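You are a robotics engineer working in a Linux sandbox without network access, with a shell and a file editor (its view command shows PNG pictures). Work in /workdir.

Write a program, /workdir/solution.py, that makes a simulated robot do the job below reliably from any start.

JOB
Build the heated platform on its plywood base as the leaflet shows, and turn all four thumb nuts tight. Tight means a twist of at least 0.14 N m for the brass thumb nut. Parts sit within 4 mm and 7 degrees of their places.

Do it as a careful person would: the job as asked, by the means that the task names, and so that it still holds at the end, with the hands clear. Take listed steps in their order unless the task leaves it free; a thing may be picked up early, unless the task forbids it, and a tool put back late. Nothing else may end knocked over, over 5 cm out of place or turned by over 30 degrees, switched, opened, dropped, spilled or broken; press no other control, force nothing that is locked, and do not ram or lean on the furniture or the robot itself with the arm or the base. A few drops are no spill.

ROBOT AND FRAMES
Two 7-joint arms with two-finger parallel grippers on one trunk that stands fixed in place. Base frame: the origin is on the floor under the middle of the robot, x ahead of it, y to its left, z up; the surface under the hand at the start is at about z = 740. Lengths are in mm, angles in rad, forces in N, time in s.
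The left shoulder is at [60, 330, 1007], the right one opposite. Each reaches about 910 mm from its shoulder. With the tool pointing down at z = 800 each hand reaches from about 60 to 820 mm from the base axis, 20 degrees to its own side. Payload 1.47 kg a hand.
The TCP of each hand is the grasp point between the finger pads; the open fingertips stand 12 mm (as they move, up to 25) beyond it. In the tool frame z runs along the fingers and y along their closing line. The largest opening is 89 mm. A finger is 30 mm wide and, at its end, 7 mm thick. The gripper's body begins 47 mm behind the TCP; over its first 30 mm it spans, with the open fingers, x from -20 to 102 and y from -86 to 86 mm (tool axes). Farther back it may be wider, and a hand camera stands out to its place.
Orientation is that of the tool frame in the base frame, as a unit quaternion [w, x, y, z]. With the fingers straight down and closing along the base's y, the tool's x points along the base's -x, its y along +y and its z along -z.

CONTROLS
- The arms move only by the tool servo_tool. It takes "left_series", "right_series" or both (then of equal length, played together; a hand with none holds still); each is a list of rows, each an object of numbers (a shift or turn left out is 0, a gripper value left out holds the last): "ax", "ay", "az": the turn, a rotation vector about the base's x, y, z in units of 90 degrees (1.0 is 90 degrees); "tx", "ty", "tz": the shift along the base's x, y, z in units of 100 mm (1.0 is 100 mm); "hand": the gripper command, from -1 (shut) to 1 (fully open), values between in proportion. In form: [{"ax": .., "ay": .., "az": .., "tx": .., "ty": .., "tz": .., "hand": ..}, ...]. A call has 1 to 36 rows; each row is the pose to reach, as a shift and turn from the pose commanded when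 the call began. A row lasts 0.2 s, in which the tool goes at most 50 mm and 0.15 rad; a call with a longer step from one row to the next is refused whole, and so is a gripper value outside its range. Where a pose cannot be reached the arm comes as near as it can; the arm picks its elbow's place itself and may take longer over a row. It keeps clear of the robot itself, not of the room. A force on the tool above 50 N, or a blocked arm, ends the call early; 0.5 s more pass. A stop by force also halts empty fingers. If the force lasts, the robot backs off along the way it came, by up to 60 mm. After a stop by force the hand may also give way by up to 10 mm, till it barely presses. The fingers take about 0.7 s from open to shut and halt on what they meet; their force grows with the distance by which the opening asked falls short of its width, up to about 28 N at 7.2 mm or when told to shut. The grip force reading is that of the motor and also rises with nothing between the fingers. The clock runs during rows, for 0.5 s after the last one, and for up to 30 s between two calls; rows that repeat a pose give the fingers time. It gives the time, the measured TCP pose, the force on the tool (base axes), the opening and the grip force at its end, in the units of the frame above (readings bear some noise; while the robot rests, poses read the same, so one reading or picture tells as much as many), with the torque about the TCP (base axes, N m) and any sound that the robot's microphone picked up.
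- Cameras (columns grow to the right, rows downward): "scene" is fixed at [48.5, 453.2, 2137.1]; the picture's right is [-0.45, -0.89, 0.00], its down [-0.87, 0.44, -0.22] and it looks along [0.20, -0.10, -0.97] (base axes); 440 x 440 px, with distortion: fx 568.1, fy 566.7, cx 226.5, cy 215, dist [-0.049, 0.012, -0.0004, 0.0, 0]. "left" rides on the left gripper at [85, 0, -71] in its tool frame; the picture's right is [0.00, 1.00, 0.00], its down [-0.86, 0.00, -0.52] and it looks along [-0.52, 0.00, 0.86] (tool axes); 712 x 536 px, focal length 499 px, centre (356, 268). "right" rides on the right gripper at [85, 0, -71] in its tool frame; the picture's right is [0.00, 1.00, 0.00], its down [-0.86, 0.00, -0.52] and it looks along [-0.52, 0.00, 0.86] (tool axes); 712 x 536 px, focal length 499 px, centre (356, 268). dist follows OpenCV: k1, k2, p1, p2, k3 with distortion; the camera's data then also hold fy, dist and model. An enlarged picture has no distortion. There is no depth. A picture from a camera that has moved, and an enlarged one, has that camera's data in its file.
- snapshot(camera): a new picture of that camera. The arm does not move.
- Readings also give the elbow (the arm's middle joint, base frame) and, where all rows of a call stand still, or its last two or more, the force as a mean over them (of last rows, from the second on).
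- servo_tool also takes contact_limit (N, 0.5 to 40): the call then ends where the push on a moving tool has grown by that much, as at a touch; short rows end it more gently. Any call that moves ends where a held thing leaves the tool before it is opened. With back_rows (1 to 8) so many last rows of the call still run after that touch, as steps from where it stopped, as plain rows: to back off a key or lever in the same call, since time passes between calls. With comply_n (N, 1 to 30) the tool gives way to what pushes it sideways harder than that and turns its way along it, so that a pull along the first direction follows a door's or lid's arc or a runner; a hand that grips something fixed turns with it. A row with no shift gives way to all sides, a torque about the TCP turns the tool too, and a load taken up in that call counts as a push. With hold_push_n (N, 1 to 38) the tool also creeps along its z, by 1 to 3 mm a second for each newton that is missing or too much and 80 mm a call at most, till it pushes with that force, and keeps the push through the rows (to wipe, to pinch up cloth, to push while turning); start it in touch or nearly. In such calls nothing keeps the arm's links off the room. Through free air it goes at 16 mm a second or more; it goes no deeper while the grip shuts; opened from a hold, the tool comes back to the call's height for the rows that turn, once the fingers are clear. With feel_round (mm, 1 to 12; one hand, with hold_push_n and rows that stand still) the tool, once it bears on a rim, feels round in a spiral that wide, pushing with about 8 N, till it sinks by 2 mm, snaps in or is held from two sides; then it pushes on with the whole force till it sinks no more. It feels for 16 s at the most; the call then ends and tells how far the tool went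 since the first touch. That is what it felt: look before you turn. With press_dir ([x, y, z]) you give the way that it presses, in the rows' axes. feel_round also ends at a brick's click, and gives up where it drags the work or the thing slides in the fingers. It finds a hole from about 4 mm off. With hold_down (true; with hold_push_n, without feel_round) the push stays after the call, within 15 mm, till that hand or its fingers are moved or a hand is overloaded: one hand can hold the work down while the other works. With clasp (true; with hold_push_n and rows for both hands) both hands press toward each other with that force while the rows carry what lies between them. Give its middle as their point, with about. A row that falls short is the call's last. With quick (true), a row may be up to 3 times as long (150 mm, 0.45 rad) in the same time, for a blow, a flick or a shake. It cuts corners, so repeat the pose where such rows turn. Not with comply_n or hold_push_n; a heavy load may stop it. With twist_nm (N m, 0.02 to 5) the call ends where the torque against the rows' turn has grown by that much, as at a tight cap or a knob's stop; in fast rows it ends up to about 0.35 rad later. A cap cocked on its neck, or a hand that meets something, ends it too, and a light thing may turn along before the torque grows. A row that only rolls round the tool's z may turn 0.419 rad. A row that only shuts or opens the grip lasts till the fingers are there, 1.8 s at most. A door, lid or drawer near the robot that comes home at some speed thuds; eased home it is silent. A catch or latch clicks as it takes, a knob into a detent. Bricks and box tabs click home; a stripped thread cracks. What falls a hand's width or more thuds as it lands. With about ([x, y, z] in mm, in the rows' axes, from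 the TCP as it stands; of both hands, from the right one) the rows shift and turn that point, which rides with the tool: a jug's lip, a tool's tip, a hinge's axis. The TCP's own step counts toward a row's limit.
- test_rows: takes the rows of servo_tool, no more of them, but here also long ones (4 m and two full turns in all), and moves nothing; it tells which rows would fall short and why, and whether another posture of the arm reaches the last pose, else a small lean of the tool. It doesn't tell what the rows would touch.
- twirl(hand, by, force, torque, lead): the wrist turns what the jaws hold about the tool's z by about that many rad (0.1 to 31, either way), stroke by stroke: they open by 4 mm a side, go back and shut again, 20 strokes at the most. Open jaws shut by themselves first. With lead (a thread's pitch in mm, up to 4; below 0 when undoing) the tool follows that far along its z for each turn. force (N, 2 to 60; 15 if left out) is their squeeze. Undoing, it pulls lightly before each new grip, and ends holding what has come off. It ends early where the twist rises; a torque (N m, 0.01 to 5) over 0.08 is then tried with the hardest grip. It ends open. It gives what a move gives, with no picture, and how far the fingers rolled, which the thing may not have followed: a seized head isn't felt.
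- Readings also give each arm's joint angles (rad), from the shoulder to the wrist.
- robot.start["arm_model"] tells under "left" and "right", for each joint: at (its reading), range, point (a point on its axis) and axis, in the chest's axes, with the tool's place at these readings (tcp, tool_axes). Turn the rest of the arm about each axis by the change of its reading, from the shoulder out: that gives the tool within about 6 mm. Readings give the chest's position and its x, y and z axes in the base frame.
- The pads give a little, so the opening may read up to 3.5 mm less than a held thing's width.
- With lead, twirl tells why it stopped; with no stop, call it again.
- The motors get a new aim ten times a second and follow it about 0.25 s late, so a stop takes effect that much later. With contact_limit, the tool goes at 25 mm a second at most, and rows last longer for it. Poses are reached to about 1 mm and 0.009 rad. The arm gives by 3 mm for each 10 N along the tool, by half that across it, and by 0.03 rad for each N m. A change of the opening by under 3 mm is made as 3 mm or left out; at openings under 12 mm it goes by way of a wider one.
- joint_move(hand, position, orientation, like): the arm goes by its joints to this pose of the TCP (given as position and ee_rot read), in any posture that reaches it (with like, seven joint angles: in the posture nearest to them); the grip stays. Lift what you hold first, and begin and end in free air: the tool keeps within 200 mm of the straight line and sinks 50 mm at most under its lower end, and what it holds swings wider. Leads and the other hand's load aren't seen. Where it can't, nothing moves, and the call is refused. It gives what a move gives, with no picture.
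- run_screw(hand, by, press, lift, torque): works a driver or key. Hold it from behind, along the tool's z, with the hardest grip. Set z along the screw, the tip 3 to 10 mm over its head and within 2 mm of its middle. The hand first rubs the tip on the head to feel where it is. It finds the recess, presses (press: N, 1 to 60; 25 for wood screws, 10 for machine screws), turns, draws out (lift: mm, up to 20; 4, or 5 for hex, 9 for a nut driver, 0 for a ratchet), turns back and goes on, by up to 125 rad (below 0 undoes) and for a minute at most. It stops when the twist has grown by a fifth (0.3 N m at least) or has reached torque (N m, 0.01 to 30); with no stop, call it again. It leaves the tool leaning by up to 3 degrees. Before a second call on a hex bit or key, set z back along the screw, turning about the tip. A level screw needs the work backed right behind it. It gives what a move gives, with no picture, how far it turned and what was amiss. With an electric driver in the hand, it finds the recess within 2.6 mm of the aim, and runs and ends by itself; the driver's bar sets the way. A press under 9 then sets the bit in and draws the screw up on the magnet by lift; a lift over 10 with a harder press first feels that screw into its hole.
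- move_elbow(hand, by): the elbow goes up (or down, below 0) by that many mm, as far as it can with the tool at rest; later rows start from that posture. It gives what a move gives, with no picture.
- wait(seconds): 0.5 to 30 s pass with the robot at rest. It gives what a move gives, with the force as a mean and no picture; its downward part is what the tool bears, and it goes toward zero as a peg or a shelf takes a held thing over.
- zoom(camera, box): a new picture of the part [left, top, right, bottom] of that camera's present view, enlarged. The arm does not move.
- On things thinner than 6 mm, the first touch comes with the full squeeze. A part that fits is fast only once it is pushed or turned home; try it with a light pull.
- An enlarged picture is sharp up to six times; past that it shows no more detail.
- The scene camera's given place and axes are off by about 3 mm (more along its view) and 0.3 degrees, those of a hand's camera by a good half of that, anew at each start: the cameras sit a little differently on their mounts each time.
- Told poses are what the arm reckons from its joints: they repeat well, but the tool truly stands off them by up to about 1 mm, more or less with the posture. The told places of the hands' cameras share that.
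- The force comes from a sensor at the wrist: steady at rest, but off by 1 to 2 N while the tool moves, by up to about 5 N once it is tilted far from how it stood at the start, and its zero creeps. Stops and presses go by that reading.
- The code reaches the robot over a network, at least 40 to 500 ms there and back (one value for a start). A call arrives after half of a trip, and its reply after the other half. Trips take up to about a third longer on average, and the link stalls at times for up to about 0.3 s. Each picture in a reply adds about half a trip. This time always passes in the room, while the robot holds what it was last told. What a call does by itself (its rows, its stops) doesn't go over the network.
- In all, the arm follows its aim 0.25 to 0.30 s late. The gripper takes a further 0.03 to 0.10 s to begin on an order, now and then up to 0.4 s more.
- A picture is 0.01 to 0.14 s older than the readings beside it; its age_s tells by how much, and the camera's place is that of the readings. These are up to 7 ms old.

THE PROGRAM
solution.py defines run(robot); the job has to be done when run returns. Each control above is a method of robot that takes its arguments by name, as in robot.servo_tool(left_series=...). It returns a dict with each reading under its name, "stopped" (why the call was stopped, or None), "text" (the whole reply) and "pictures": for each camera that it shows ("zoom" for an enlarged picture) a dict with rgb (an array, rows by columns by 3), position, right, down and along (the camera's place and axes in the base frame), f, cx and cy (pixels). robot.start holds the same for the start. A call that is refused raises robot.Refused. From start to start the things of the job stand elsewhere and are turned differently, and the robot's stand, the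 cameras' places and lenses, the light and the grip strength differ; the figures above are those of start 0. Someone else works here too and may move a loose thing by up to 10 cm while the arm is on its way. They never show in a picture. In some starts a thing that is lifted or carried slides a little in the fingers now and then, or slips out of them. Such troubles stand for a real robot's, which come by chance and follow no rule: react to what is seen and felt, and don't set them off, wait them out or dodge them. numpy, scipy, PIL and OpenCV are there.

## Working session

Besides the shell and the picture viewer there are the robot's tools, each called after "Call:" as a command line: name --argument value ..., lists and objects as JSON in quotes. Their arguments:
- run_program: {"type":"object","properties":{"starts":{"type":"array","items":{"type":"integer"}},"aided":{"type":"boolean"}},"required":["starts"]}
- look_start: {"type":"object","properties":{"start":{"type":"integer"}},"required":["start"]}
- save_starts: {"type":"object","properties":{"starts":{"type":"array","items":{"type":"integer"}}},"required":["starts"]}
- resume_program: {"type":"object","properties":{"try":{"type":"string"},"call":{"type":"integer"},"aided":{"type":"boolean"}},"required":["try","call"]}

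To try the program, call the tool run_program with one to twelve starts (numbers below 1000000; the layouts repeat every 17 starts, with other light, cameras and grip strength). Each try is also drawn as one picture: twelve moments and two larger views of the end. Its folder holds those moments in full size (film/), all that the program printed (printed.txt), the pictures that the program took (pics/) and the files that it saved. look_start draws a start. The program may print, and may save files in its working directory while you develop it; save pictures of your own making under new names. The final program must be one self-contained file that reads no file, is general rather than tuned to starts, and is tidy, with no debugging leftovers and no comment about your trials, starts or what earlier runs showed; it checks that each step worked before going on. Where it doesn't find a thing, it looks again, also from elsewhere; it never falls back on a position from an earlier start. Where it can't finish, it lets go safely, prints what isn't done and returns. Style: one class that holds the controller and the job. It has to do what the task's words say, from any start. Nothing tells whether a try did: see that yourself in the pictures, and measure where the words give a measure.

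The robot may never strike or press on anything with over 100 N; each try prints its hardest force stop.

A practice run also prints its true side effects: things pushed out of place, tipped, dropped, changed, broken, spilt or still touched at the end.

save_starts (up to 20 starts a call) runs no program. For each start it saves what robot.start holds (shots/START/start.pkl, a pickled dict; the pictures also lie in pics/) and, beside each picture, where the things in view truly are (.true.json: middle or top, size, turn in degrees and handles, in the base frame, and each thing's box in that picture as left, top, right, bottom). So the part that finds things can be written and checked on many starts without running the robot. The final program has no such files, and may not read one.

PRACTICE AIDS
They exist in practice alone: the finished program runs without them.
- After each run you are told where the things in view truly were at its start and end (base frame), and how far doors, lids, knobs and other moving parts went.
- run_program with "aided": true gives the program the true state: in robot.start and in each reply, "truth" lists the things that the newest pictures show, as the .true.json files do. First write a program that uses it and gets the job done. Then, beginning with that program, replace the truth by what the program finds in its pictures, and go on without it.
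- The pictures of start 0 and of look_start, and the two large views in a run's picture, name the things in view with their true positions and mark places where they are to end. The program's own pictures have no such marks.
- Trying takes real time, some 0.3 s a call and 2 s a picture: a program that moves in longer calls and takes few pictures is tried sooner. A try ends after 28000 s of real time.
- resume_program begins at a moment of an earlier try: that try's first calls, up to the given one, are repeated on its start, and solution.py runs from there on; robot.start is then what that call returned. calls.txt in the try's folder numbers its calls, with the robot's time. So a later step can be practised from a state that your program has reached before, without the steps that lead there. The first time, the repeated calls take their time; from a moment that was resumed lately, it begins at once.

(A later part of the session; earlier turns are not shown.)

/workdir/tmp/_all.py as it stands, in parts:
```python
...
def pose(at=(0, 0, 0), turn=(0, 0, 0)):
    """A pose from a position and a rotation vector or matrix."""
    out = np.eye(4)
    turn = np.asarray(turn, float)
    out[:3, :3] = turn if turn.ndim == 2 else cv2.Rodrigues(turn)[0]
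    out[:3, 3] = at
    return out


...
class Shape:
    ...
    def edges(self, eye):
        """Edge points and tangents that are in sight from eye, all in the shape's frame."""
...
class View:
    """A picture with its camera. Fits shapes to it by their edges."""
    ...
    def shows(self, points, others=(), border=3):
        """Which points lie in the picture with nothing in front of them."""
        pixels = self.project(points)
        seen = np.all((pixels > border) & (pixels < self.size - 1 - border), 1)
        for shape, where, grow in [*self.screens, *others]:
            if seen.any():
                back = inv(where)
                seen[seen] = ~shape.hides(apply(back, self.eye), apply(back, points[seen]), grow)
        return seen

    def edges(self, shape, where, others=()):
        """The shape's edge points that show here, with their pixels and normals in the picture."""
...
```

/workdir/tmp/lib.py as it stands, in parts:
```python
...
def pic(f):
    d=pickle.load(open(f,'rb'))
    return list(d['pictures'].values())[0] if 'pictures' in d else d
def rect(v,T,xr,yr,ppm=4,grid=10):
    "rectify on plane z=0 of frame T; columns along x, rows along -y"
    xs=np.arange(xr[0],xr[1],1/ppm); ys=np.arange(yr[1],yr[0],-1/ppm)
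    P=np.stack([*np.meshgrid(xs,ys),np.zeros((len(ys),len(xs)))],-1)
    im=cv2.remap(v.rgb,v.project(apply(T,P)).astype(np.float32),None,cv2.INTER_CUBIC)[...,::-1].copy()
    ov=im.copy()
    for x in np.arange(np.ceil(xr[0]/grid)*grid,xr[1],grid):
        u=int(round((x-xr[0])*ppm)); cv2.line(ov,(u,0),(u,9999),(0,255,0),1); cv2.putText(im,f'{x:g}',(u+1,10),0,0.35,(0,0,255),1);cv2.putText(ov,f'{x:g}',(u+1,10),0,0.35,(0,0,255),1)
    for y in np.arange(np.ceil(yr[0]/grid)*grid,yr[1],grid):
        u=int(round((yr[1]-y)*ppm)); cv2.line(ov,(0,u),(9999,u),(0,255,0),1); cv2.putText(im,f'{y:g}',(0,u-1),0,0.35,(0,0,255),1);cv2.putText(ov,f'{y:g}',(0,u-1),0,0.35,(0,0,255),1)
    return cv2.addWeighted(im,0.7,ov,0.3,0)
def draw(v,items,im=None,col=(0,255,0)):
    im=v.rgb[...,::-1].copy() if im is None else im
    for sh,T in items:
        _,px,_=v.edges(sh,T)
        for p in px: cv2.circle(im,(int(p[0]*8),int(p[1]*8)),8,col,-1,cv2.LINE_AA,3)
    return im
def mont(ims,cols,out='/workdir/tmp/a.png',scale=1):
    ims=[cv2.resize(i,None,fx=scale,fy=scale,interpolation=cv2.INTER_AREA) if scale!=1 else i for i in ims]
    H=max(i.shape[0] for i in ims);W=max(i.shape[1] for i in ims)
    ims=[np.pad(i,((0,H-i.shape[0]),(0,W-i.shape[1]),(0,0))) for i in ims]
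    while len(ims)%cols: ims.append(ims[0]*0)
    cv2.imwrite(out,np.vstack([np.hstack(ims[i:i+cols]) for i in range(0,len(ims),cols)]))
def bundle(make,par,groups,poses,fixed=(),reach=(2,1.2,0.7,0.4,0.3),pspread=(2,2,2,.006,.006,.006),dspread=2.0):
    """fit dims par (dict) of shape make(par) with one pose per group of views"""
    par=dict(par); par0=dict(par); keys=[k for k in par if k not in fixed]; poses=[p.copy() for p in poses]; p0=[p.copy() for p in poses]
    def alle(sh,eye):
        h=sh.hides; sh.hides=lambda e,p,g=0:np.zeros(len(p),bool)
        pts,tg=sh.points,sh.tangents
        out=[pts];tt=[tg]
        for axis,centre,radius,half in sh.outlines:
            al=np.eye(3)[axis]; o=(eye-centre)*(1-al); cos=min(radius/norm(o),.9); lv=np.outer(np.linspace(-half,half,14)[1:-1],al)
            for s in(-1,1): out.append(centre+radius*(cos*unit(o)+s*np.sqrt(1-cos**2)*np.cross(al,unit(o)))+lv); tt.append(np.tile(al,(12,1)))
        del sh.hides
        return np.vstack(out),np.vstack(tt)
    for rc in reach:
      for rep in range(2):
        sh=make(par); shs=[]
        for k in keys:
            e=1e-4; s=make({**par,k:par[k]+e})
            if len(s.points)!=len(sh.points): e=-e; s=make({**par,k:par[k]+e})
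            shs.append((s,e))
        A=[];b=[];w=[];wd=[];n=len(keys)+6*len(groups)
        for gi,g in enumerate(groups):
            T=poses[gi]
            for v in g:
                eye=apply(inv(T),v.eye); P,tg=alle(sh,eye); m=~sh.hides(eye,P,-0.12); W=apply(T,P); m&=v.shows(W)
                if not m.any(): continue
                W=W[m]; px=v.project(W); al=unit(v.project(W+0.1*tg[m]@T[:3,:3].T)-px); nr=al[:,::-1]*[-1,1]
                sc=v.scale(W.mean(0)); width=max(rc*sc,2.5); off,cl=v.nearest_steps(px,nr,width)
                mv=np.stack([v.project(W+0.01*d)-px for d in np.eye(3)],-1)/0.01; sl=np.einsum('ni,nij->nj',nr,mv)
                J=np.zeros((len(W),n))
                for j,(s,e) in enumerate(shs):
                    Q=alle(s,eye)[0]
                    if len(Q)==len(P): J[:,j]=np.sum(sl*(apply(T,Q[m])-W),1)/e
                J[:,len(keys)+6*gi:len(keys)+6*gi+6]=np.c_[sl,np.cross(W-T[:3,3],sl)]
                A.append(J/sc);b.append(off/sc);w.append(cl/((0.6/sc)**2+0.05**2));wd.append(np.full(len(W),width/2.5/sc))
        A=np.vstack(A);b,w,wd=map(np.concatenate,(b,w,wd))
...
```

View /workdir/tmp/a.png

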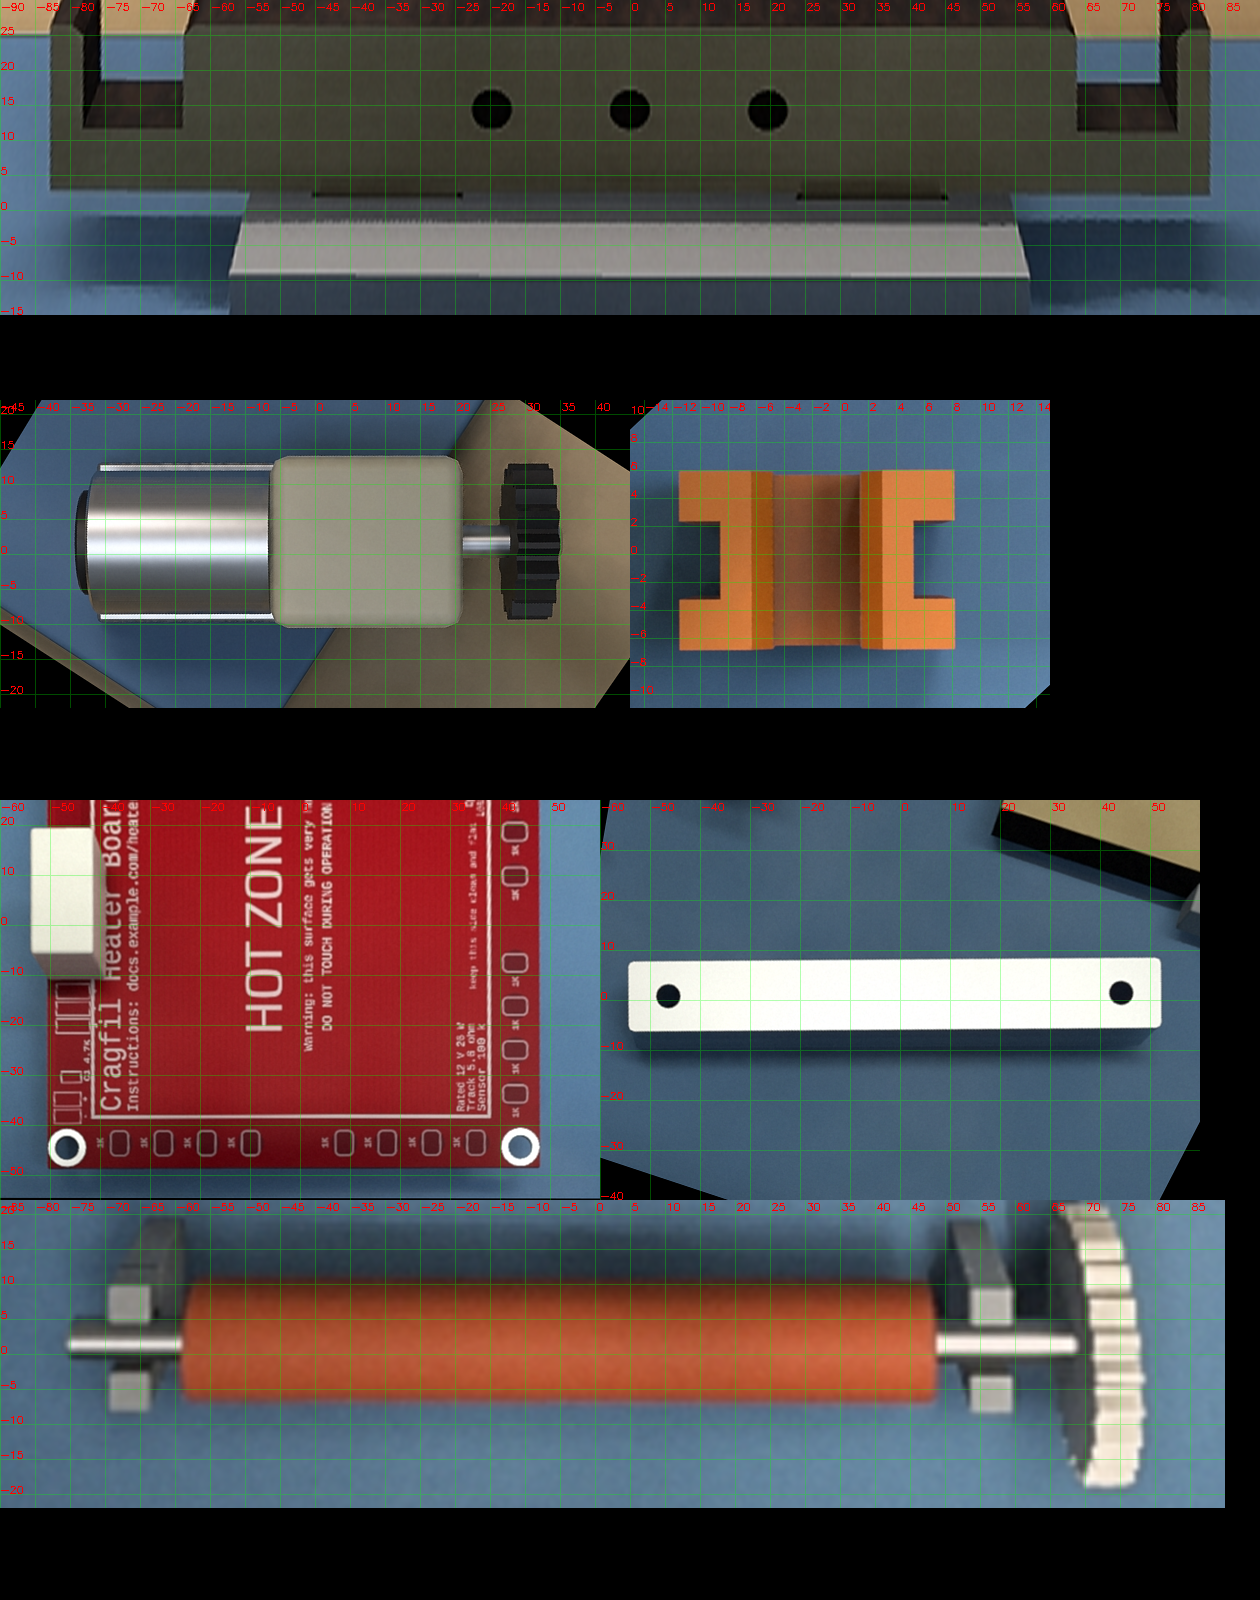

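```bash
cd /workdir; cat > src/a_geom.py <<'E'
"""Builds the heated platform on its plywood base, in the order of the leaflet.

Every part has a small solid model. The hand cameras find and measure parts by fitting these models to the edges in
their pictures, and a planner picks grasps that are within reach and clear of everything else. Lengths are in mm,
angles in rad, and poses are 4 x 4 matrices.
"""
import itertools
from types import SimpleNamespace as Record

import cv2
import numpy as np
from scipy.spatial.transform import Rotation

X, Y, Z = np.eye(3)
PI = np.pi


# ------------------------------------------------------------------------------------------------------------ poses

def pose(at=(0, 0, 0), turn=(0, 0, 0)):
    """A pose from a position and a rotation vector or matrix."""
    out = np.eye(4)
    turn = np.asarray(turn, float)
    out[:3, :3] = turn if turn.ndim == 2 else cv2.Rodrigues(turn)[0]
    out[:3, 3] = at
    return out


def spin(axis, angle):
    return pose(turn=axis * angle)


def inv(p):
    return pose(-p[:3, :3].T @ p[:3, 3], p[:3, :3].T)


def apply(p, points):
    return np.asarray(points, float) @ p[:3, :3].T + p[:3, 3]


def shifted(p, by):
    return pose(p[:3, 3] + by, p[:3, :3])


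def turned(p, by):
    """The pose turned about its own origin by a rotation vector in base axes."""
    return pose(p[:3, 3], pose(turn=by)[:3, :3] @ p[:3, :3])


def turn_between(a, b):
    """The rotation vector, in base axes, that turns pose a into pose b."""
    return Rotation.from_matrix(b[:3, :3] @ a[:3, :3].T).as_rotvec()


def norm(v, axis=None):
    return np.linalg.norm(v, axis=axis)


def unit(v):
    return v / (np.linalg.norm(v, axis=-1, keepdims=True) + 1e-12)


def swing(a, b):
    """The shortest rotation vector that turns direction a into direction b."""
    return unit(np.cross(a, b)) * np.arctan2(norm(np.cross(a, b)), a @ b)


def gap(a, b):
    """Distance and angle between two poses."""
    return norm(a[:3, 3] - b[:3, 3]), norm(turn_between(a, b))


def spaced(low, high, step):
    """Evenly spaced values from low to high, at most step apart."""
    return np.linspace(low, high, int(np.ceil((high - low) / step - 1e-9)) + 1)


def lattice(xs, ys, zs):
    return np.stack(np.meshgrid(xs, ys, zs, indexing="ij"), -1).reshape(-1, 3).astype(float)


# ----------------------------------------------------------------------------------------------------------- shapes
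# A shape holds boxes and rods (cylinders) for its bulk, and points along the edges that show in a picture.

def shape_of(boxes=(), rods=(), outlines=(), points=np.zeros((0, 3)), tangents=np.zeros((0, 3))):
    return Record(boxes=list(boxes), rods=list(rods), outlines=list(outlines), points=points, tangents=tangents)


def join(*shapes):
    return shape_of([b for s in shapes for b in s.boxes], [r for s in shapes for r in s.rods],
                    [r for s in shapes for r in s.outlines], np.vstack([s.points for s in shapes]),
                    np.vstack([s.tangents for s in shapes]))


def line(a, b):
    a, b = np.array(a, float), np.array(b, float)
    n = int(np.clip(norm(b - a) / 0.8, 1, 8 + norm(b - a) / 4))
    return shape_of(points=a + np.outer((np.arange(n) + 0.5) / n, b - a), tangents=np.tile(unit(b - a), (n, 1)))


def loop(corners, axis, level):
    """A closed outline square to an axis; corners holds the other two coordinates."""
    corners = np.insert(np.array(corners, float), axis, level, axis=1)
    return join(*map(line, corners, np.roll(corners, -1, 0)))


def oblong(x, y):
    return [(x[0], y[0]), (x[1], y[0]), (x[1], y[1]), (x[0], y[1])]


def prism(corners, axis, span):
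    """The edges of an outline that is drawn out along an axis."""
    sides = [line(*(np.insert(np.array(c, float), axis, level) for level in span)) for c in corners]
    return join(*sides, *(loop(corners, axis, level) for level in span))


def ring(axis, centre, radius, level):
    angles = np.linspace(0, 2 * PI, int(16 + 3.1 * radius), endpoint=False)
    rim = np.c_[np.cos(angles), np.sin(angles)]
    return shape_of(points=np.insert(centre + radius * rim, axis, level, axis=1),
                    tangents=np.insert(rim[:, ::-1] * [-1, 1], axis, 0, axis=1))


def box(x, y, z):
    low, high = np.sort([x, y, z]).T.astype(float)
    return shape_of(boxes=[((low + high) / 2, (high - low) / 2)])


def brick(x, y, z):
    return join(box(x, y, z), prism(oblong(x, y), 2, z))


def rod(axis, centre, radius, span, outline=True):
    bulk = [(axis, np.insert(np.array(centre, float), axis, np.mean(span)), radius, abs(span[1] - span[0]) / 2)]
    return shape_of(rods=bulk, outlines=bulk if outline else ())


def drum(axis, centre, radius, span):
    return join(rod(axis, centre, radius, span), *(ring(axis, centre, radius, level) for level in span))


def all_edges(shape, eye):
    """Edge points and tangents, with the outlines that the rods have from eye; all in the shape's frame."""
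    points, tangents = [shape.points], [shape.tangents]
    for axis, centre, radius, half in shape.outlines:
        along = np.eye(3)[axis]
        out = (eye - centre) * (1 - along)
        if norm(out) > 1.5 * radius:
            cos = radius / norm(out)
            levels = np.outer(np.linspace(-half, half, int(6.5 + half / 1.7))[1:-1], along)
            for side in (-1, 1):
                offset = cos * unit(out) + side * np.sqrt(1 - cos ** 2) * np.cross(along, unit(out))
                points.append(centre + radius * offset + levels)
                tangents.append(np.tile(along, (len(levels), 1)))
    return np.vstack(points), np.vstack(tangents)


def edges_in_sight(shape, eye):
    points, tangents = all_edges(shape, eye)
    seen = ~hides(shape, eye, points, -0.12) & (np.abs(np.sum(unit(eye - points) * tangents, 1)) < 0.97)
    return points[seen], tangents[seen]


def hides(shape, eye, points, grow):
    """Which sight lines from the points to eye pass through the shape's bulk, grown by so much."""
    ray = eye - points
    ray[np.abs(ray) < 1e-9] = 1e-9
    hidden = np.zeros(len(points), bool)
    if shape.boxes:
        centres, halves = (np.array(v)[:, None] for v in zip(*shape.boxes))
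        middle, half = (centres - points) / ray, (halves + grow) / np.abs(ray)
        hidden |= (np.maximum((middle - half).max(2), 0) < np.minimum((middle + half).min(2), 1)).any(0)
    for axis, centre, radius, half in shape.rods:
        flat = 1 - np.eye(3)[axis]
        start, way = (points - centre) * flat, ray * flat
        a, b = np.sum(way ** 2, 1), np.sum(start * way, 1)
        root = np.sqrt(np.maximum(b ** 2 - a * (np.sum(start ** 2, 1) - (radius + grow) ** 2), 0))
        middle, reach = (centre[axis] - points[:, axis]) / ray[:, axis], (half + grow) / np.abs(ray[:, axis])
        hidden |= (np.maximum(np.maximum((-b - root) / a, middle - reach), 0)
                   < np.minimum(np.minimum((-b + root) / a, middle + reach), 1))
    return hidden


def distance(shape, points):
    """Signed distance of the points from the shape's bulk."""
    excess = [np.abs(points - centre) - half for centre, half in shape.boxes]
    for axis, centre, radius, half in shape.rods:
        d = points - centre
        excess.append(np.c_[norm(np.delete(d, axis, 1), 1) - radius, np.abs(d[:, axis]) - half])
    return np.min([norm(np.maximum(e, 0), 1) + np.minimum(e.max(1), 0) for e in excess], 0)


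def skin(shape, step):
    """Points spread over the surface of the shape's bulk."""
    points = []
    for centre, half in shape.boxes:
        grid = lattice(*(spaced(-h, h, step) for h in half))
        points.append(centre + grid[np.isclose(np.abs(grid), half).any(1)])
    for axis, centre, radius, half in shape.rods:
        angles = np.linspace(0, 2 * PI, 4 * int(np.ceil(PI * radius / step / 2)), endpoint=False)
        rim = radius * np.c_[np.cos(angles), np.sin(angles)]
        for level in spaced(-half, half, step):
            points.append(centre + np.insert(rim, axis, level, axis=1))
        for level, part in itertools.product((-half, half), (0.35, 0.7)):
            points.append(centre + np.insert(rim[::2] * part, axis, level, axis=1))
    return np.vstack(points)
E
cat > src/c_view.py <<'E'


# --------------------------------------------------------------------------------------------------------- pictures
# A view is a picture with its camera. Its screens are (shape, pose, margin) of what may stand in front of things.

def view_of(data, mount=np.eye(4), screens=()):
    axes = Rotation.from_matrix(np.array([data["right"], data["down"], data["along"]]).T).as_matrix()
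    camera, rgb = pose(data["position"], axes) @ mount, np.ascontiguousarray(data["rgb"])
    if data.get("dist") is not None:
        lens, ideal = (np.array([[data["f"], 0, data["cx"]], [0, fy, data["cy"]], [0, 0, 1]], float)
                       for fy in (data.get("fy", data["f"]), data["f"]))
        rgb = cv2.undistort(rgb, lens, np.array(data["dist"], float), None, ideal)
    return Record(camera=camera, eye=camera[:3, 3], f=float(data["f"]), rgb=rgb, size=np.array(rgb.shape[1::-1]),
                  centre=np.array([data["cx"], data["cy"]]) - 0.5, screens=list(screens), cache={})


def project(view, points):
    local = (np.asarray(points, float) - view.eye) @ view.camera[:3, :3]
    return view.centre + view.f * local[..., :2] / np.maximum(local[..., 2:], 1)


def on_plane(view, pixels, z):
    """Where the sight lines through the pixels meet the level z."""
    local = (np.asarray(pixels, float) - view.centre) / view.f
    rays = np.concatenate([local, np.ones_like(local[..., :1])], -1) @ view.camera[:3, :3].T
    return view.eye + rays * (z - view.eye[2]) / np.minimum(rays[..., 2:], -1e-3)


def scale_at(view, point):
    """Pixels per mm."""
    return view.f / max((point - view.eye) @ view.camera[:3, 2], 1)


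def shows(view, points, others=()):
    """Which points lie in the picture with nothing in front of them."""
    pixels = project(view, points)
    seen = np.all((pixels > 3) & (pixels < view.size - 4), 1)
    for shape, where, margin in [*view.screens, *others]:
        if seen.any():
            back = inv(where)
            seen[seen] = ~hides(shape, apply(back, view.eye), apply(back, points[seen]), margin)
    return seen


def colours_at(view, points):
    pixels = np.clip(np.round(project(view, points)).astype(int), 0, view.size - 1)
    return view.rgb[pixels[..., 1], pixels[..., 0]].astype(float)


def edges_in(view, shape, where, others=()):
    """The shape's edge points that show in the view, with their pixels and their normals in the picture."""
    points, tangents = edges_in_sight(shape, apply(inv(where), view.eye))
    points, tangents = apply(where, points), tangents @ where[:3, :3].T
    seen = shows(view, points, others)
    points, pixels = points[seen], project(view, points[seen])
    along = unit(project(view, points + 0.1 * tangents[seen]) - pixels)
    return points, pixels, along[:, ::-1] * [-1, 1]


def smoothed(view, sigma):
    """The picture with its dark tones lifted, and blurred."""
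    if sigma not in view.cache:
        view.cache[sigma] = cv2.GaussianBlur(np.sqrt(view.rgb.astype(np.float32) * 255 + 1500), (0, 0), sigma)
    return view.cache[sigma]


def nearest_steps(view, pixels, normals, reach):
    """For each pixel the offset, along its normal, of the likeliest colour step, and how clear it is (0 to 1)."""
    pitch = 1 if reach < 24 else 2 if reach < 60 else 3
    ticks = np.arange(-int(reach / pitch) - 3, int(reach / pitch) + 4) * float(pitch)
    profile = 0
    for side in (-1.5, 0, 1.5):
        start = pixels + side * pitch * normals[:, ::-1] * [1, -1]
        grid = (start[:, None] + ticks[:, None] * normals[:, None]).astype(np.float32)
        profile = profile + cv2.remap(smoothed(view, 0.7 * pitch), grid, None, cv2.INTER_LINEAR,
                                      borderMode=cv2.BORDER_REPLICATE) / 3
    slope = norm(profile[:, 2:] - profile[:, :-2], 2)
    left, height, right = slope[:, :-2], slope[:, 1:-1], slope[:, 2:]
    nearby = cv2.dilate(height.astype(np.float32), np.ones((1, 11), np.uint8))
    peak = (height > left) & (height >= right) & (height > 5) & (height > 0.3 * nearby)
    offsets = ticks[2:-2] + pitch * np.clip(0.5 * (left - right) / np.minimum(left - 2 * height + right, -1e-6), -1, 1)
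    clear = peak * height / (height + 12)
    best = np.arange(len(pixels)), np.argmax(clear / (1 + (2 * offsets / reach) ** 2), 1)
    return offsets[best], clear[best]


def edge_maps(view, level):
    """How well an edge of each of 8 directions fits at each place, at 1 / level of the picture's resolution."""
    if ("edges", level) not in view.cache:
        small = cv2.resize(smoothed(view, 0.4 + 0.25 * level), None, fx=1 / level, fy=1 / level,
                           interpolation=cv2.INTER_AREA)
        gx, gy = (cv2.Scharr(small, cv2.CV_32F, *d) / 16 for d in ((1, 0), (0, 1)))
        xx, yy, xy = np.sum(gx * gx, 2), np.sum(gy * gy, 2), np.sum(gx * gy, 2)
        height, angle = np.sqrt(xx + yy), 0.5 * np.arctan2(2 * xy, xx - yy)
        cell = np.ones((3, 3), np.uint8)
        clear = height ** 3 / (height ** 2 + 14 ** 2) / (cv2.dilate(height, cell) + 1e-3)
        maps = [(clear * np.cos(angle - k * PI / 8) ** 6).astype(np.float32) for k in range(8)]
        view.cache["edges", level] = np.array([np.pad((m + cv2.dilate(m, cell)) / 2, 1) for m in maps])
    return view.cache["edges", level]


def edge_score(view, pixels, normals, level):
    """The mean edge response of each set of pixels."""
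    maps = edge_maps(view, level)
    bins = np.round(np.arctan2(normals[:, 1], normals[:, 0]) * 8 / PI).astype(int) % 8
    cells = np.clip(((pixels + 0.5) / level + 1).astype(int), 0, np.array(maps.shape[:0:-1]) - 1)
    return maps[bins, cells[..., 1], cells[..., 0]].mean(-1)


def search(view, shape, guesses, shifts, step, others=()):
    """Tries each guessed pose under each shift. Gives each guess's best score and pose, the best first."""
    level = int(np.clip(round(step * scale_at(view, guesses[0][:3, 3])), 1, 16))
    found = []
    for guess in guesses:
        points, _, normals = edges_in(view, shape, guess, others)
        if len(points) >= 12:
            some = slice(None, None, 1 + len(points) // 160)
            scores = edge_score(view, project(view, points[some] + shifts[:, None]), normals[some], level)
            found.append((scores.max(), shifted(guess, shifts[scores.argmax()])))
    return sorted(found, key=lambda f: -f[0])


def fit(views, shape, guess, spread, reach=1.5, others=(), axes=np.eye(4), mean=None):
    """Refines a pose by the edges in the views. Gives the pose and the share of its edges that they bear out.

    spread tells how far the pose may be from mean (the guess, if left out): three shifts and three turns along axes.
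    """
    frame = np.kron(np.eye(2), axes[:3, :3])
    prior = frame @ np.diag(1 / np.square(spread)) @ frame.T
    mean, where, share = guess if mean is None else mean, guess, 0.0
    for part in (1, 0.7, 0.5, 0.3, 0.2, 0.12, 0.12):
        terms = []
        for view in views:
            points, pixels, normals = edges_in(view, shape, where, others)
            if len(points):
                scale = scale_at(view, points.mean(0))
                width = max(reach * part * scale, 2.5)
                offsets, clear = nearest_steps(view, pixels, normals, width)
                slope = np.stack([np.sum(normals * (project(view, points + 0.01 * d) - pixels), 1) / 0.01
                                  for d in (X, Y, Z)], -1)
                terms.append((np.c_[slope, np.cross(points - where[:3, 3], slope)], offsets,
                              clear / (1.2 ** 2 + (0.16 * scale) ** 2), np.full(len(points), width / 2.5),
                              (clear > 0) & (np.abs(offsets) < max(0.3 * scale, 1.3))))
        if sum(len(t[0]) for t in terms) < 12:
            return guess, 0.0
        rows, misses, weights, widths, hits = map(np.concatenate, zip(*terms))
        pull = prior @ np.r_[mean[:3, 3] - where[:3, 3], turn_between(where, mean)]
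        change, share = np.zeros(6), hits.mean()
        for _ in range(4):
            robust = weights / (1 + ((misses - rows @ change) / widths) ** 2) ** 2
            change = np.linalg.solve(rows.T @ (robust[:, None] * rows) + prior, rows.T @ (robust * misses) + pull)
        where = turned(shifted(where, change[:3]), change[3:])
    return where, share
E
cat > src/d_kin.py <<'E'


# ------------------------------------------------------------------------------------------------------------- arms

DOWN = spin(Y, PI)
CAMERA = pose((85, 0, -71), np.array([[0, 1, 0], [-0.8564, 0, -0.5163], [-0.5163, 0, 0.8564]]).T)


def chain_of(model, chest):
    """An arm's joints in the base frame, from the robot's own model of it."""
    return Record(at=np.array(model["at"]), limits=np.array(model["range"]).T, points=apply(chest, model["point"]),
                  axes=unit(np.array(model["axis"]) @ chest[:3, :3].T),
                  tool=chest @ pose(model["tcp"], Rotation.from_matrix(np.array(model["tool_axes"]).T).as_matrix()))


def forward(chain, joints):
    """The tool's pose, and a point and the direction of each joint's axis."""
    turn, shift, points, axes = np.eye(3), np.zeros(3), [], []
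    for point, axis, angle in zip(chain.points, chain.axes, joints - chain.at):
        points.append(turn @ point + shift)
        axes.append(turn @ axis)
        turn = turn @ cv2.Rodrigues(axis * angle)[0]
        shift = points[-1] - turn @ point
    return pose(shift, turn) @ chain.tool, np.array(points), np.array(axes)


def posture(chain, target, margin=0.15):
    """Joint angles that reach a tool pose with the elbow up and margin to spare in every joint, or None."""
    out = target[:3, 3] - 240 * target[:3, 2] - chain.points[0]
    if norm(out) > 735:
        return None
    joints = np.array([np.arctan2(out[1], out[0]) * np.sign(chain.axes[0, 2]), 0.2, 0, 1.8, 0, 1.1, 0])
    joints[6] = turn_between(forward(chain, joints)[0], target) @ forward(chain, joints)[2][6]
    free = [0, 1, 3, 4, 5, 6]
    for _ in range(30):
        tool, points, axes = forward(chain, joints)
        miss = np.r_[(target[:3, 3] - tool[:3, 3]) / 300, cv2.Rodrigues(target[:3, :3] @ tool[:3, :3].T)[0][:, 0]]
        if norm(miss) < 2e-3:
            joints[6] = (joints[6] + PI) % (2 * PI) - PI
            inside = np.all((joints > chain.limits[0] + margin) & (joints < chain.limits[1] - margin))
            return joints if inside and joints[3] > 0.62 and abs(joints[4]) < 2 else None
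        slopes = np.c_[np.cross(axes, tool[:3, 3] - points) / 300, axes][free].T
        step = slopes.T @ np.linalg.solve(slopes @ slopes.T + 0.002 * np.eye(6), miss)
        joints[free] += step * min(1, 0.5 / norm(step))
    return None
E
python3 - <<'E'
import re
s=open('/workdir/tmp/lib.py').read()
s=s.replace('v.project(','project(v,').replace('v.edges(sh,T)','edges_in(v,sh,T)').replace('v.shows(','shows(v,').replace('v.scale(','scale_at(v,').replace('v.nearest_steps(','nearest_steps(v,').replace('sh.hides(eye,P,-0.12)','hides(sh,eye,P,-0.12)')
a=s.index('    def alle('); b=s.index('    for rc in reach')
s=s[:a]+'    alle=all_edges\n'+s[b:]
s+='\nView=view_of\n'
open('/workdir/tmp/lib.py','w').write(s)
E
cat > tmp/t.py <<'E'
from lib import *
import time
d=pickle.load(open('/workdir/shots/0/start.pkl','rb'))
chest=pose(d['chest position'],np.array(d['chest axes']).T)
for h in('left','right'):
    ch=chain_of(d['arm_model'][h],chest)
    print(forward(ch,np.array([1.585, -1.103, -1.101, 2.353, -0.918, 1.539, 2.459]))[0][:3,3])
    t=time.time()
    for p,yaw in[((420,290,800),1.57),((420,290,800),3.14),((700,290,790),1.57),((760,290,790),1.57),((300,100,790),-1.57),((270,400,790),1.57),((600,-100,790),3)]:
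        print(h,p,yaw,posture(ch,pose(p)@spin(Z,yaw)@DOWN))
    print(time.time()-t)
# camera nominal
for s in range(4):
    d=pickle.load(open(f'/workdir/shots/{s}/start.pkl','rb'))
    for h in('left','right'):
        w,x,y,z=d[h+'_ee_rot']; T=pose(d[h+'_position'],Rotation.from_quat([x,y,z,w]).as_matrix())
        C=inv(T)@view_of(d['pictures'][h]).camera; print(C[:3,3],C[:3,2],turn_between(CAMERA,C))
E
cd tmp; python3 t.py
```

```text
[419.077 289.352 949.6  ]
left (420, 290, 800) 1.57 [ 0.111 -0.027  0.     2.631  0.     0.538 -1.461]
left (420, 290, 800) 3.14 [ 0.111 -0.027  0.     2.631  0.     0.538  0.109]
left (700, 290, 790) 1.57 [ 0.063  0.783  0.     1.424  0.     0.935 -1.509]
left (760, 290, 790) 1.57 [ 0.058  1.056  0.     0.935  0.     1.15  -1.514]
left (300, 100, 790) -1.57 [ 0.764 -0.084  0.     2.739  0.     0.487  2.336]
left (270, 400, 790) 1.57 None
left (600, -100, 790) 3 [0.673 0.992 0.    1.05  0.    1.099 0.531]
0.03599357604980469
[ 419.273 -289.044  949.678]
right (420, 290, 800) 1.57 [ 1.045  1.171  0.     0.695 -0.     1.274  2.616]
right (420, 290, 800) 3.14 [ 1.044  1.17   0.     0.697 -0.     1.274  1.046]
right (700, 290, 790) 1.57 None
right (760, 290, 790) 1.57 None
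right (300, 100, 790) -1.57 [ 1.061  0.347  0.     2.152 -0.     0.642 -0.51 ]
right (270, 400, 790) 1.57 None
right (600, -100, 790) 3 [ 0.402  0.605  0.     1.73  -0.     0.806  0.544]
0.02219986915588379
[ 85.6   1.3 -69.7] [-0.517 -0.001  0.856] [ 0.    -0.001  0.001]
[ 84.8   -0.03 -70.5 ] [-0.516 -0.001  0.857] [0.    0.    0.002]
[ 86.239  -0.345 -69.728] [-0.518  0.     0.855] [ 0.    -0.002 -0.001]
[ 85.2   0.4 -70.4] [-0.517 -0.     0.856] [ 0.001 -0.    -0.001]
[ 85.098   0.87  -69.9  ] [-0.517 -0.001  0.856] [ 0.001 -0.001  0.001]
[ 84.74    0.    -69.931] [-0.518 -0.001  0.855] [ 0.001 -0.002 -0.   ]
[ 86.   -0.5 -69.7] [-0.517  0.002  0.856] [-0.001 -0.001 -0.002]
[ 85.2   0.7 -70.1] [-0.517  0.001  0.856] [-0.001 -0.001 -0.001]
```

```bash
cd /workdir/tmp; cat > t.py <<'E'
from lib import *
d=pickle.load(open('/workdir/shots/0/start.pkl','rb'))
chest=pose(d['chest position'],np.array(d['chest axes']).T)
ch=chain_of(d['arm_model']['left'],chest)
for x in (400,350,320,300,280,260,240):
  for z in (775,830,900):
    print(x,z,posture(ch,pose((x,340,z))@spin(Z,1.57)@DOWN,-0.3))
for k in range(7):
    d=pickle.load(open(f'/workdir/runs/006_start12/st{k}.pkl','rb')); h='left'
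    w,x,y,z=d[h+'_ee_rot']; T=pose(d[h+'_position'],Rotation.from_quat([x,y,z,w]).as_matrix())
    C=inv(T)@view_of(pic(f'/workdir/runs/006_start12/roll{k}.pkl')).camera; print(C[:3,3],C[:3,2],turn_between(CAMERA,C)*1000)
E
python3 t.py
```

```text
400 775 [-0.029 -0.007  0.     2.716  0.     0.432 -1.601]
400 830 [-0.029 -0.189  0.     2.686  0.     0.644 -1.601]
400 900 [-0.029 -0.352  0.     2.597  0.     0.896 -1.601]
350 775 [-0.034 -0.156  0.     2.886 -0.     0.412 -1.606]
350 830 [-0.034 -0.371  0.     2.85  -0.     0.663 -1.606]
350 900 [-0.034 -0.551  0.     2.746 -0.     0.947 -1.606]
320 775 [-0.038 -0.261  0.     2.987 -0.     0.416 -1.61 ]
320 830 [-0.038 -0.504  0.     2.945 -0.     0.7   -1.61 ]
320 900 [-0.038 -0.689  0.     2.831 -0.     1.    -1.61 ]
300 775 [-0.041 -0.346  0.     3.054 -0.     0.433 -1.613]
300 830 [-0.041 -0.606  0.     3.008 -0.     0.739 -1.613]
300 900 [-0.041 -0.789  0.     2.882 -0.     1.048 -1.613]
280 775 [-0.045 -0.438  0.     3.12  -0.     0.459 -1.617]
280 830 [-0.045 -0.721  0.     3.069 -0.     0.794 -1.617]
280 900 [-0.045 -0.898  0.     2.932 -0.     1.107 -1.617]
260 775 [-0.049 -0.553  0.     3.189 -0.     0.506 -1.621]
260 830 [-0.049 -0.857  0.     3.129 -0.     0.87  -1.621]
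260 900 [-0.049 -1.017  0.     2.979 -0.     1.18  -1.621]
240 775 [-0.055 -0.7    0.     3.259 -0.     0.584 -1.627]
240 830 [-0.055 -1.021  0.     3.189 -0.     0.974 -1.627]
240 900 [-0.055 -1.148  0.     3.022 -0.     1.268 -1.627]
[ 84.821   0.613 -70.165] [-0.518  0.002  0.856] [-0.932 -1.52  -1.887]
[ 83.899   0.218 -70.263] [-0.518 -0.     0.856] [-0.371 -1.524  0.668]
[ 84.592  -0.686 -69.876] [-0.518 -0.     0.856] [-0.224 -1.699  0.928]
[ 84.84   -0.88  -69.828] [-0.517 -0.001  0.856] [ 0.341 -0.607  1.815]
[ 85.214  -0.805 -69.9  ] [-0.516 -0.001  0.857] [0.375 0.789 0.927]
[ 86.207  -0.02  -69.877] [-0.518 -0.     0.855] [-0.138 -2.108  0.661]
[ 85.705   0.972 -70.059] [-0.517 -0.     0.856] [-0.489 -0.61   1.315]
```

```bash
cd /workdir/tmp; cat > t.py <<'E'
from lib import *
def base(p):
    parts=[box((p['x0'],p['x1']),(p['y0'],p['y1']),(-p['t'],0)),loop(oblong((p['x0'],p['x1']),(p['y0'],p['y1'])),2,0)]
    for sx in(-1,1):
        for sy in(-1,1):
            c=(sx*p['s'],sy*p['s'])
            parts+=[rod(2,c,p['r'],(0,p['h'])),ring(2,c,p['r'],0),ring(2,c,p['rt'],p['ht'])]
            parts.append(loop(oblong((sx*p['a'],sx*p['b']),(sy*(p['w']-p['sw']),sy*(p['w']+p['sw']))),2,0))
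    cx,cy=p['px'],p['py']
    O=lambda m:oblong((cx-p['pw']-m,cx+p['pw']+m),(cy-p['pl']-m,cy+p['pl']+m))
    m=p['pm']
    parts+=[loop(O(0),2,0),loop(O(m),2,0),loop(O(m),2,p['ph']),loop(O(p['pc']),2,p['ph'])]
    for s in(-1,1):
        parts.append(box((cx+s*p['pw'],cx+s*(p['pw']+m)),(cy-p['pl']-m,cy+p['pl']+m),(0,p['ph']-.2)))
        parts.append(box((cx-p['pw']-m,cx+p['pw']+m),(cy+s*p['pl'],cy+s*(p['pl']+m)),(0,p['ph']-.2)))
    return join(*parts)
par=dict(x0=-94.5,x1=122.5,y0=-76,y1=90,t=9,s=46,r=2,h=43,rt=.7,ht=46,a=24.7,b=45.3,w=62,sw=2.8,px=102,py=38,pw=13.4,pl=29.5,pm=3,ph=4,pc=1.5)
G=[];names=[]
for run in('006_start12','006_start0'):
    for n in('baseA','baseB','baseC'):
        G.append([View(pic(f)) for f in sorted(glob.glob(f'/workdir/runs/{run}/{n}*.pkl'))]); names.append(run+n)
    for k in range(7): G.append([View(pic(f'/workdir/runs/{run}/roll{k}.pkl'))]); names.append(run+f'roll{k}')
T0=pose([423,303,759],[0,0,-PI/2])
sh=base(par); P=[]
for g in G:
    T=search(g[0],sh,[T0],lattice(spaced(-6,6,1),spaced(-6,6,1),[-3,0,3]),1)[0][1]
    T,s=fit(g[:1],sh,T,(3,3,3,.006,.006,.006),2.5); P.append(T)
par,P=bundle(base,par,G,P,fixed=('s','t'),reach=(2.5,1.2,.7,.4,.3))
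for n,T in zip(names,P): print(n,T[:3,3],turn_between(T0,T)*1000)
pickle.dump((par,names,P),open('base.pkl','wb'))
sh=base(par)
mont([draw(G[1][2],[(sh,P[1])]),draw(G[1][5],[(sh,P[1])])],2)
E
python3 t.py
```

```text
x0=-95.03(0.02) x1=122.01(0.01) y0=-76.03(0.01) y1=90.05(0.01) r=1.98(0.00) h=43.00(2.00) rt=0.54(0.01) ht=44.98(0.01) a=24.77(0.01) b=45.24(0.01) w=61.99(0.01) sw=2.59(0.00) px=101.59(0.01) py=37.99(0.01) pw=12.96(0.01) pl=29.56(0.01) pm=2.90(0.01) ph=5.03(0.02) pc=1.72(0.01) | med res 0.107
006_start12baseA [423.158 302.757 755.794] [ 1.297 -2.606 -1.65 ]
006_start12baseB [419.817 305.006 757.856] [ 2.114  0.051 -0.381]
006_start12baseC [423.657 307.67  758.083] [ 4.506 -0.426 -0.328]
006_start12roll0 [426.095 305.149 757.063] [ 5.392 -3.501 -0.906]
006_start12roll1 [423.382 307.332 756.749] [ 7.095  0.342 -0.873]
006_start12roll2 [420.904 305.9   756.705] [ 2.766  1.928 -0.419]
006_start12roll3 [420.191 304.49  756.291] [ 0.919  2.806 -0.945]
006_start12roll4 [420.519 302.819 756.525] [-0.009 -0.202 -0.431]
006_start12roll5 [422.952 301.346 756.214] [-1.187 -2.385 -0.799]
006_start12roll6 [425.16  302.417 756.479] [ 2.371 -3.573 -1.371]
006_start0baseA [422.695 303.055 755.839] [0.866 1.564 1.97 ]
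006_start0baseB [419.409 303.705 757.645] [2.306 0.335 1.031]
006_start0baseC [421.989 306.86  757.517] [-2.062 -1.814  0.627]
006_start0roll0 [424.018 305.615 756.521] [-1.693 -0.137  0.658]
006_start0roll1 [422.141 306.581 756.247] [ 1.803 -0.315  1.59 ]
006_start0roll2 [420.082 304.951 757.023] [ 0.798 -0.139  0.921]
006_start0roll3 [419.927 303.759 756.878] [0.479 2.422 1.411]
006_start0roll4 [420.486 302.566 756.934] [0.228 2.236 0.974]
006_start0roll5 [422.388 301.371 756.526] [-2.841  3.015  1.383]
006_start0roll6 [424.437 302.705 757.001] [-3.235  1.346  0.798]
```

View /workdir/tmp/a.png

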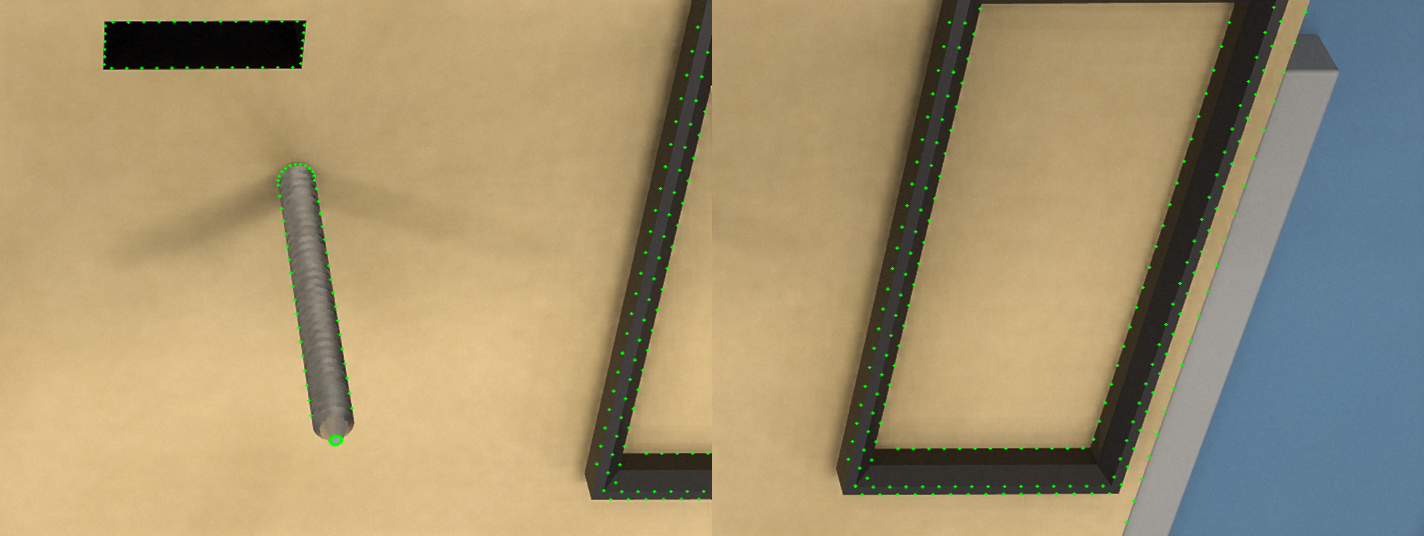

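```bash
cd /workdir/tmp; cat > cal.py <<'E'
from lib import *
from scipy.optimize import least_squares
exec(open('t.py').read().split('par=dict')[0])
par,names,P=pickle.load(open('base.pkl','rb'))
sh=base(par)
for run in('006_start12','006_start0'):
    obs=[];idx=[i for i,n in enumerate(names) if n.startswith(run+'b') or n.startswith(run+'r')]
    for gi,i in enumerate(idx):
        n=names[i][len(run):]
        for f in sorted(glob.glob(f'/workdir/runs/{run}/{n}*.pkl')):
            v=View(pic(f)); pts,px,nr=edges_in(v,sh,P[i]); sc=scale_at(v,P[i][:3,3]); off,cl=nearest_steps(v,px,nr,max(3,.5*sc)); m=cl>0.6
            obs.append((gi,v,apply(inv(P[i]),pts[m]),px[m]+off[m,None]*nr[m],nr[m],f))
    def res(x,use,show=False):
        M=pose(x[:3],x[3:6]/1000); B=pose([423,304,759]+x[6:9],x[9:12]/1000)@spin(Z,-PI/2); out=[]
        k=x[12:16]*use
        for gi,v,pts,px,nr,f in obs:
            e=x[16+6*gi:22+6*gi]; C=turned(shifted(v.camera,e[:3]),e[3:]/1000)@M
            L=apply(inv(C)@B,pts); u=L[:,:2]/L[:,2:]; u=u*(1+k[0]/100)*(1+k[3]/100*np.sum(u*u,1,keepdims=True))+k[1:3]/500
            r=np.sum((v.centre+v.f*u-px)*nr,1); out.append(r/0.5/3)
            if show and 'z' in f[-7:] and gi==1: print('   ',f[-12:],np.median(np.abs(r)).round(2))
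        if show: print('   med px',np.median(np.abs(np.concatenate(out)))*1.5,'kin',x[16:].reshape(-1,6).std(0))
        return np.concatenate(out+[x[16:]/np.tile([.3,.3,.3,.5,.5,.5],len(idx)),x[12:16]/10])
    for use in([0,0,0,0],[1,0,0,0],[1,1,1,0],[1,1,1,1]):
        r=least_squares(res,np.zeros(16+6*len(idx)),args=(np.array(use),),loss='soft_l1',max_nfev=15)
        print(run,use,'cost',round(r.cost),'M',r.x[:6],'B',r.x[6:12],'k',r.x[12:16]); res(r.x,np.array(use),use[1]==0 and use[0]==1 or sum(use) in(0,4))
E
time python3 cal.py
```

```text
006_start12 [0, 0, 0, 0] cost 879 M [ 0.497 -0.696 -3.43   1.969 -0.443 -1.514] B [ 0.223  0.266  0.137  2.788 -1.99   0.065] k [ 0.  0. -0.  0.]
    /baseBz0.pkl 0.4
    /baseBz1.pkl 0.25
    /baseBz2.pkl 0.1
    /baseBz3.pkl 0.12
    /baseBz4.pkl 0.22
   med px 0.26075210331433785 kin [0.112 0.145 0.233 0.268 0.113 0.152]
006_start12 [1, 0, 0, 0] cost 877 M [ 0.498 -0.701 -3.142  1.938 -0.462 -1.447] B [ 0.224  0.266  0.156  2.786 -2.001 -0.   ] k [-0.118  0.    -0.    -0.   ]
    /baseBz0.pkl 0.4
    /baseBz1.pkl 0.27
    /baseBz2.pkl 0.12
    /baseBz3.pkl 0.13
    /baseBz4.pkl 0.22
   med px 0.2625855454952596 kin [0.113 0.144 0.236 0.271 0.111 0.153]
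006_start12 [1, 1, 1, 0] cost 877 M [ 0.516 -0.661 -3.364  1.421 -0.219 -1.412] B [ 0.226  0.265  0.184  2.712 -2.042 -0.035] k [-0.057  0.166  0.301  0.   ]
006_start12 [1, 1, 1, 1] cost 876 M [ 0.523 -0.678 -3.356  2.148 -0.22  -1.335] B [ 0.226  0.265  0.154  2.74  -1.985 -0.119] k [-0.061  0.188 -0.069  0.165]
    /baseBz0.pkl 0.41
    /baseBz1.pkl 0.25
    /baseBz2.pkl 0.11
    /baseBz3.pkl 0.13
    /baseBz4.pkl 0.21
   med px 0.2614202462055093 kin [0.114 0.143 0.238 0.284 0.119 0.15 ]
006_start0 [0, 0, 0, 0] cost 990 M [-0.592 -1.088 -3.11  -0.616  0.279  3.434] B [-0.661  0.041 -0.092 -0.746  0.875 -1.582] k [-0.  0.  0. -0.]
    /baseBz0.pkl 0.3
    /baseBz1.pkl 0.21
    /baseBz2.pkl 0.18
    /baseBz3.pkl 0.18
    /baseBz4.pkl 0.31
   med px 0.3095092605584748 kin [0.102 0.066 0.173 0.309 0.103 0.166]
006_start0 [1, 0, 0, 0] cost 989 M [-0.591 -1.088 -3.006 -0.627  0.274  3.45 ] B [-0.66   0.04  -0.082 -0.743  0.87  -1.596] k [-0.043 -0.     0.    -0.   ]
    /baseBz0.pkl 0.29
    /baseBz1.pkl 0.21
    /baseBz2.pkl 0.17
    /baseBz3.pkl 0.18
    /baseBz4.pkl 0.3
   med px 0.310749803751992 kin [0.102 0.066 0.171 0.308 0.102 0.167]
006_start0 [1, 1, 1, 0] cost 989 M [-0.588 -1.105 -2.926 -0.426  0.305  3.46 ] B [-0.661  0.041 -0.097 -0.729  0.876 -1.608] k [-0.064  0.024 -0.116  0.   ]
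006_start0 [1, 1, 1, 1] cost 989 M [-0.584 -1.119 -2.908  0.044  0.308  3.496] B [-0.661  0.04  -0.126 -0.722  0.904 -1.65 ] k [-0.068  0.034 -0.348  0.1  ]
    /baseBz0.pkl 0.28
    /baseBz1.pkl 0.22
    /baseBz2.pkl 0.18
    /baseBz3.pkl 0.18
    /baseBz4.pkl 0.31
   med px 0.3113474310511457 kin [0.103 0.065 0.169 0.336 0.104 0.165]
real	0m47.636s
user	1m6.283s
sys	0m1.287s
```

```bash
cd /workdir/tmp; cat > t2.py <<'E'
from lib import *
import re
for run,ks in(('006_start12',range(7)),('006_start0',range(7))):
  for k in ks:
    d=pickle.load(open(f'/workdir/runs/{run}/st{k}.pkl','rb')); h='left'
    C=view_of(pic(f'/workdir/runs/{run}/roll{k}.pkl')).camera; T=C@inv(pose((85,0,-70),CAMERA[:3,:3]))
    print(run,T[:3,3]-d[h+'_position'])
for s in range(17):
    d=pickle.load(open(f'/workdir/shots/{s}/start.pkl','rb')); o=[]
    for h in('left','right'):
        C=view_of(d['pictures'][h]).camera; T=C@inv(pose((85,0,-70),CAMERA[:3,:3])); o+=list(T[:3,3]-d[h+'_position'])
    print(s,np.array(o))
E
python3 t2.py; python3 -c "
import pickle
print({k:v for k,v in pickle.load(open('/workdir/runs/006_start0/roll0.pkl','rb')).items() if k!='pictures'})"
```

```text
006_start12 [-0.152  0.873  0.295]
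006_start12 [-0.189  1.208  0.39 ]
006_start12 [-0.066  0.914  0.019]
006_start12 [-0.202  1.058 -0.117]
006_start12 [-0.255  0.915 -0.167]
006_start12 [-0.051  1.061  0.059]
006_start12 [0.051 1.113 0.11 ]
006_start0 [-0.223  1.483 -0.436]
006_start0 [-0.102  1.438 -0.409]
006_start0 [-0.29   1.183 -0.034]
006_start0 [-0.352  1.291 -0.112]
006_start0 [-0.204  1.201 -0.143]
006_start0 [-0.625  0.917 -0.043]
006_start0 [-0.575  1.239  0.038]
0 [-0.535  1.187 -0.219  0.165 -0.228  0.458]
1 [-1.105 -0.308 -0.104 -0.169  0.389  0.438]
2 [-0.012  0.757  0.008  0.431 -0.061  0.138]
3 [-0.954 -0.304 -0.243 -0.119  0.874  0.2  ]
4 [ 1.353  0.01  -0.213  0.278 -0.691  0.318]
5 [ 0.065 -1.093 -0.019 -0.326  0.215  0.414]
6 [-1.003 -0.119  0.241  0.272  0.367  0.811]
7 [-0.728 -1.023  0.011 -0.304  0.06   0.597]
8 [-0.56  -1.329  0.25  -0.478  0.037  0.349]
9 [-0.722 -0.851 -0.182 -0.248  0.396 -0.035]
10 [-1.003  0.72  -0.081  0.062  0.106  0.276]
11 [ 0.809 -0.865 -0.188 -0.388 -0.316  0.338]
12 [-0.301  0.68  -0.2    0.195  0.039  0.253]
13 [ 1.016 -0.265  0.142 -0.05  -0.291  0.562]
14 [ 1.143 -0.041  0.076 -0.126 -0.514  0.137]
15 [ 0.808 -0.624 -0.01  -0.201 -0.386  0.5  ]
16 [ 0.98  -0.285  0.177 -0.122 -0.318  0.075]
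{'stopped': None, 'text': 'taken', 'taken': ''}
```

```bash
cd /workdir/tmp; cat > t2.py <<'E'
from lib import *
V=lambda n:View(pic(f'/workdir/runs/004_start0/{n}.pkl'))
a=V('a0');b=V('b4')
f=lambda p:np.array([711-p[0],535-p[1]])
A,B=on_plane(a,f((107,380)),740),on_plane(a,f((631,402)),740); print(A,B,norm(A-B))
# top right corner: in plane perpendicular to bottom edge at B
e=unit(B-A); P=on_plane(b,f((524,622-536)),900); d=P-b.eye; print(b.eye+d*((B-b.eye)@e)/(d@e))
ims=[]
offs=[(0,0),(100,-50),(0,-100),(100,100),(50,0),(150,0),(100,-100),(100,100),(100,-100),(100,50),(100,50),(200,50),(0,0),(200,-50),(150,50),(50,-50),(100,50)]
for s in (0,1,2,4,5,7,9,12,13):
    d=pickle.load(open(f'/workdir/shots/{s}/start.pkl','rb')); v=View(d['pictures']['scene'])
    ims.append(rect(v,pose([*offs[s],740],[0,0,-PI/2]),(-800,300),(150,900),0.45,100))
mont(ims,3)
E
python3 t2.py
```

```text
[646.956 496.029 740.   ] [619.003  71.039 740.   ] 425.90839664963664
[ 778.348   60.559 1001.777]
```

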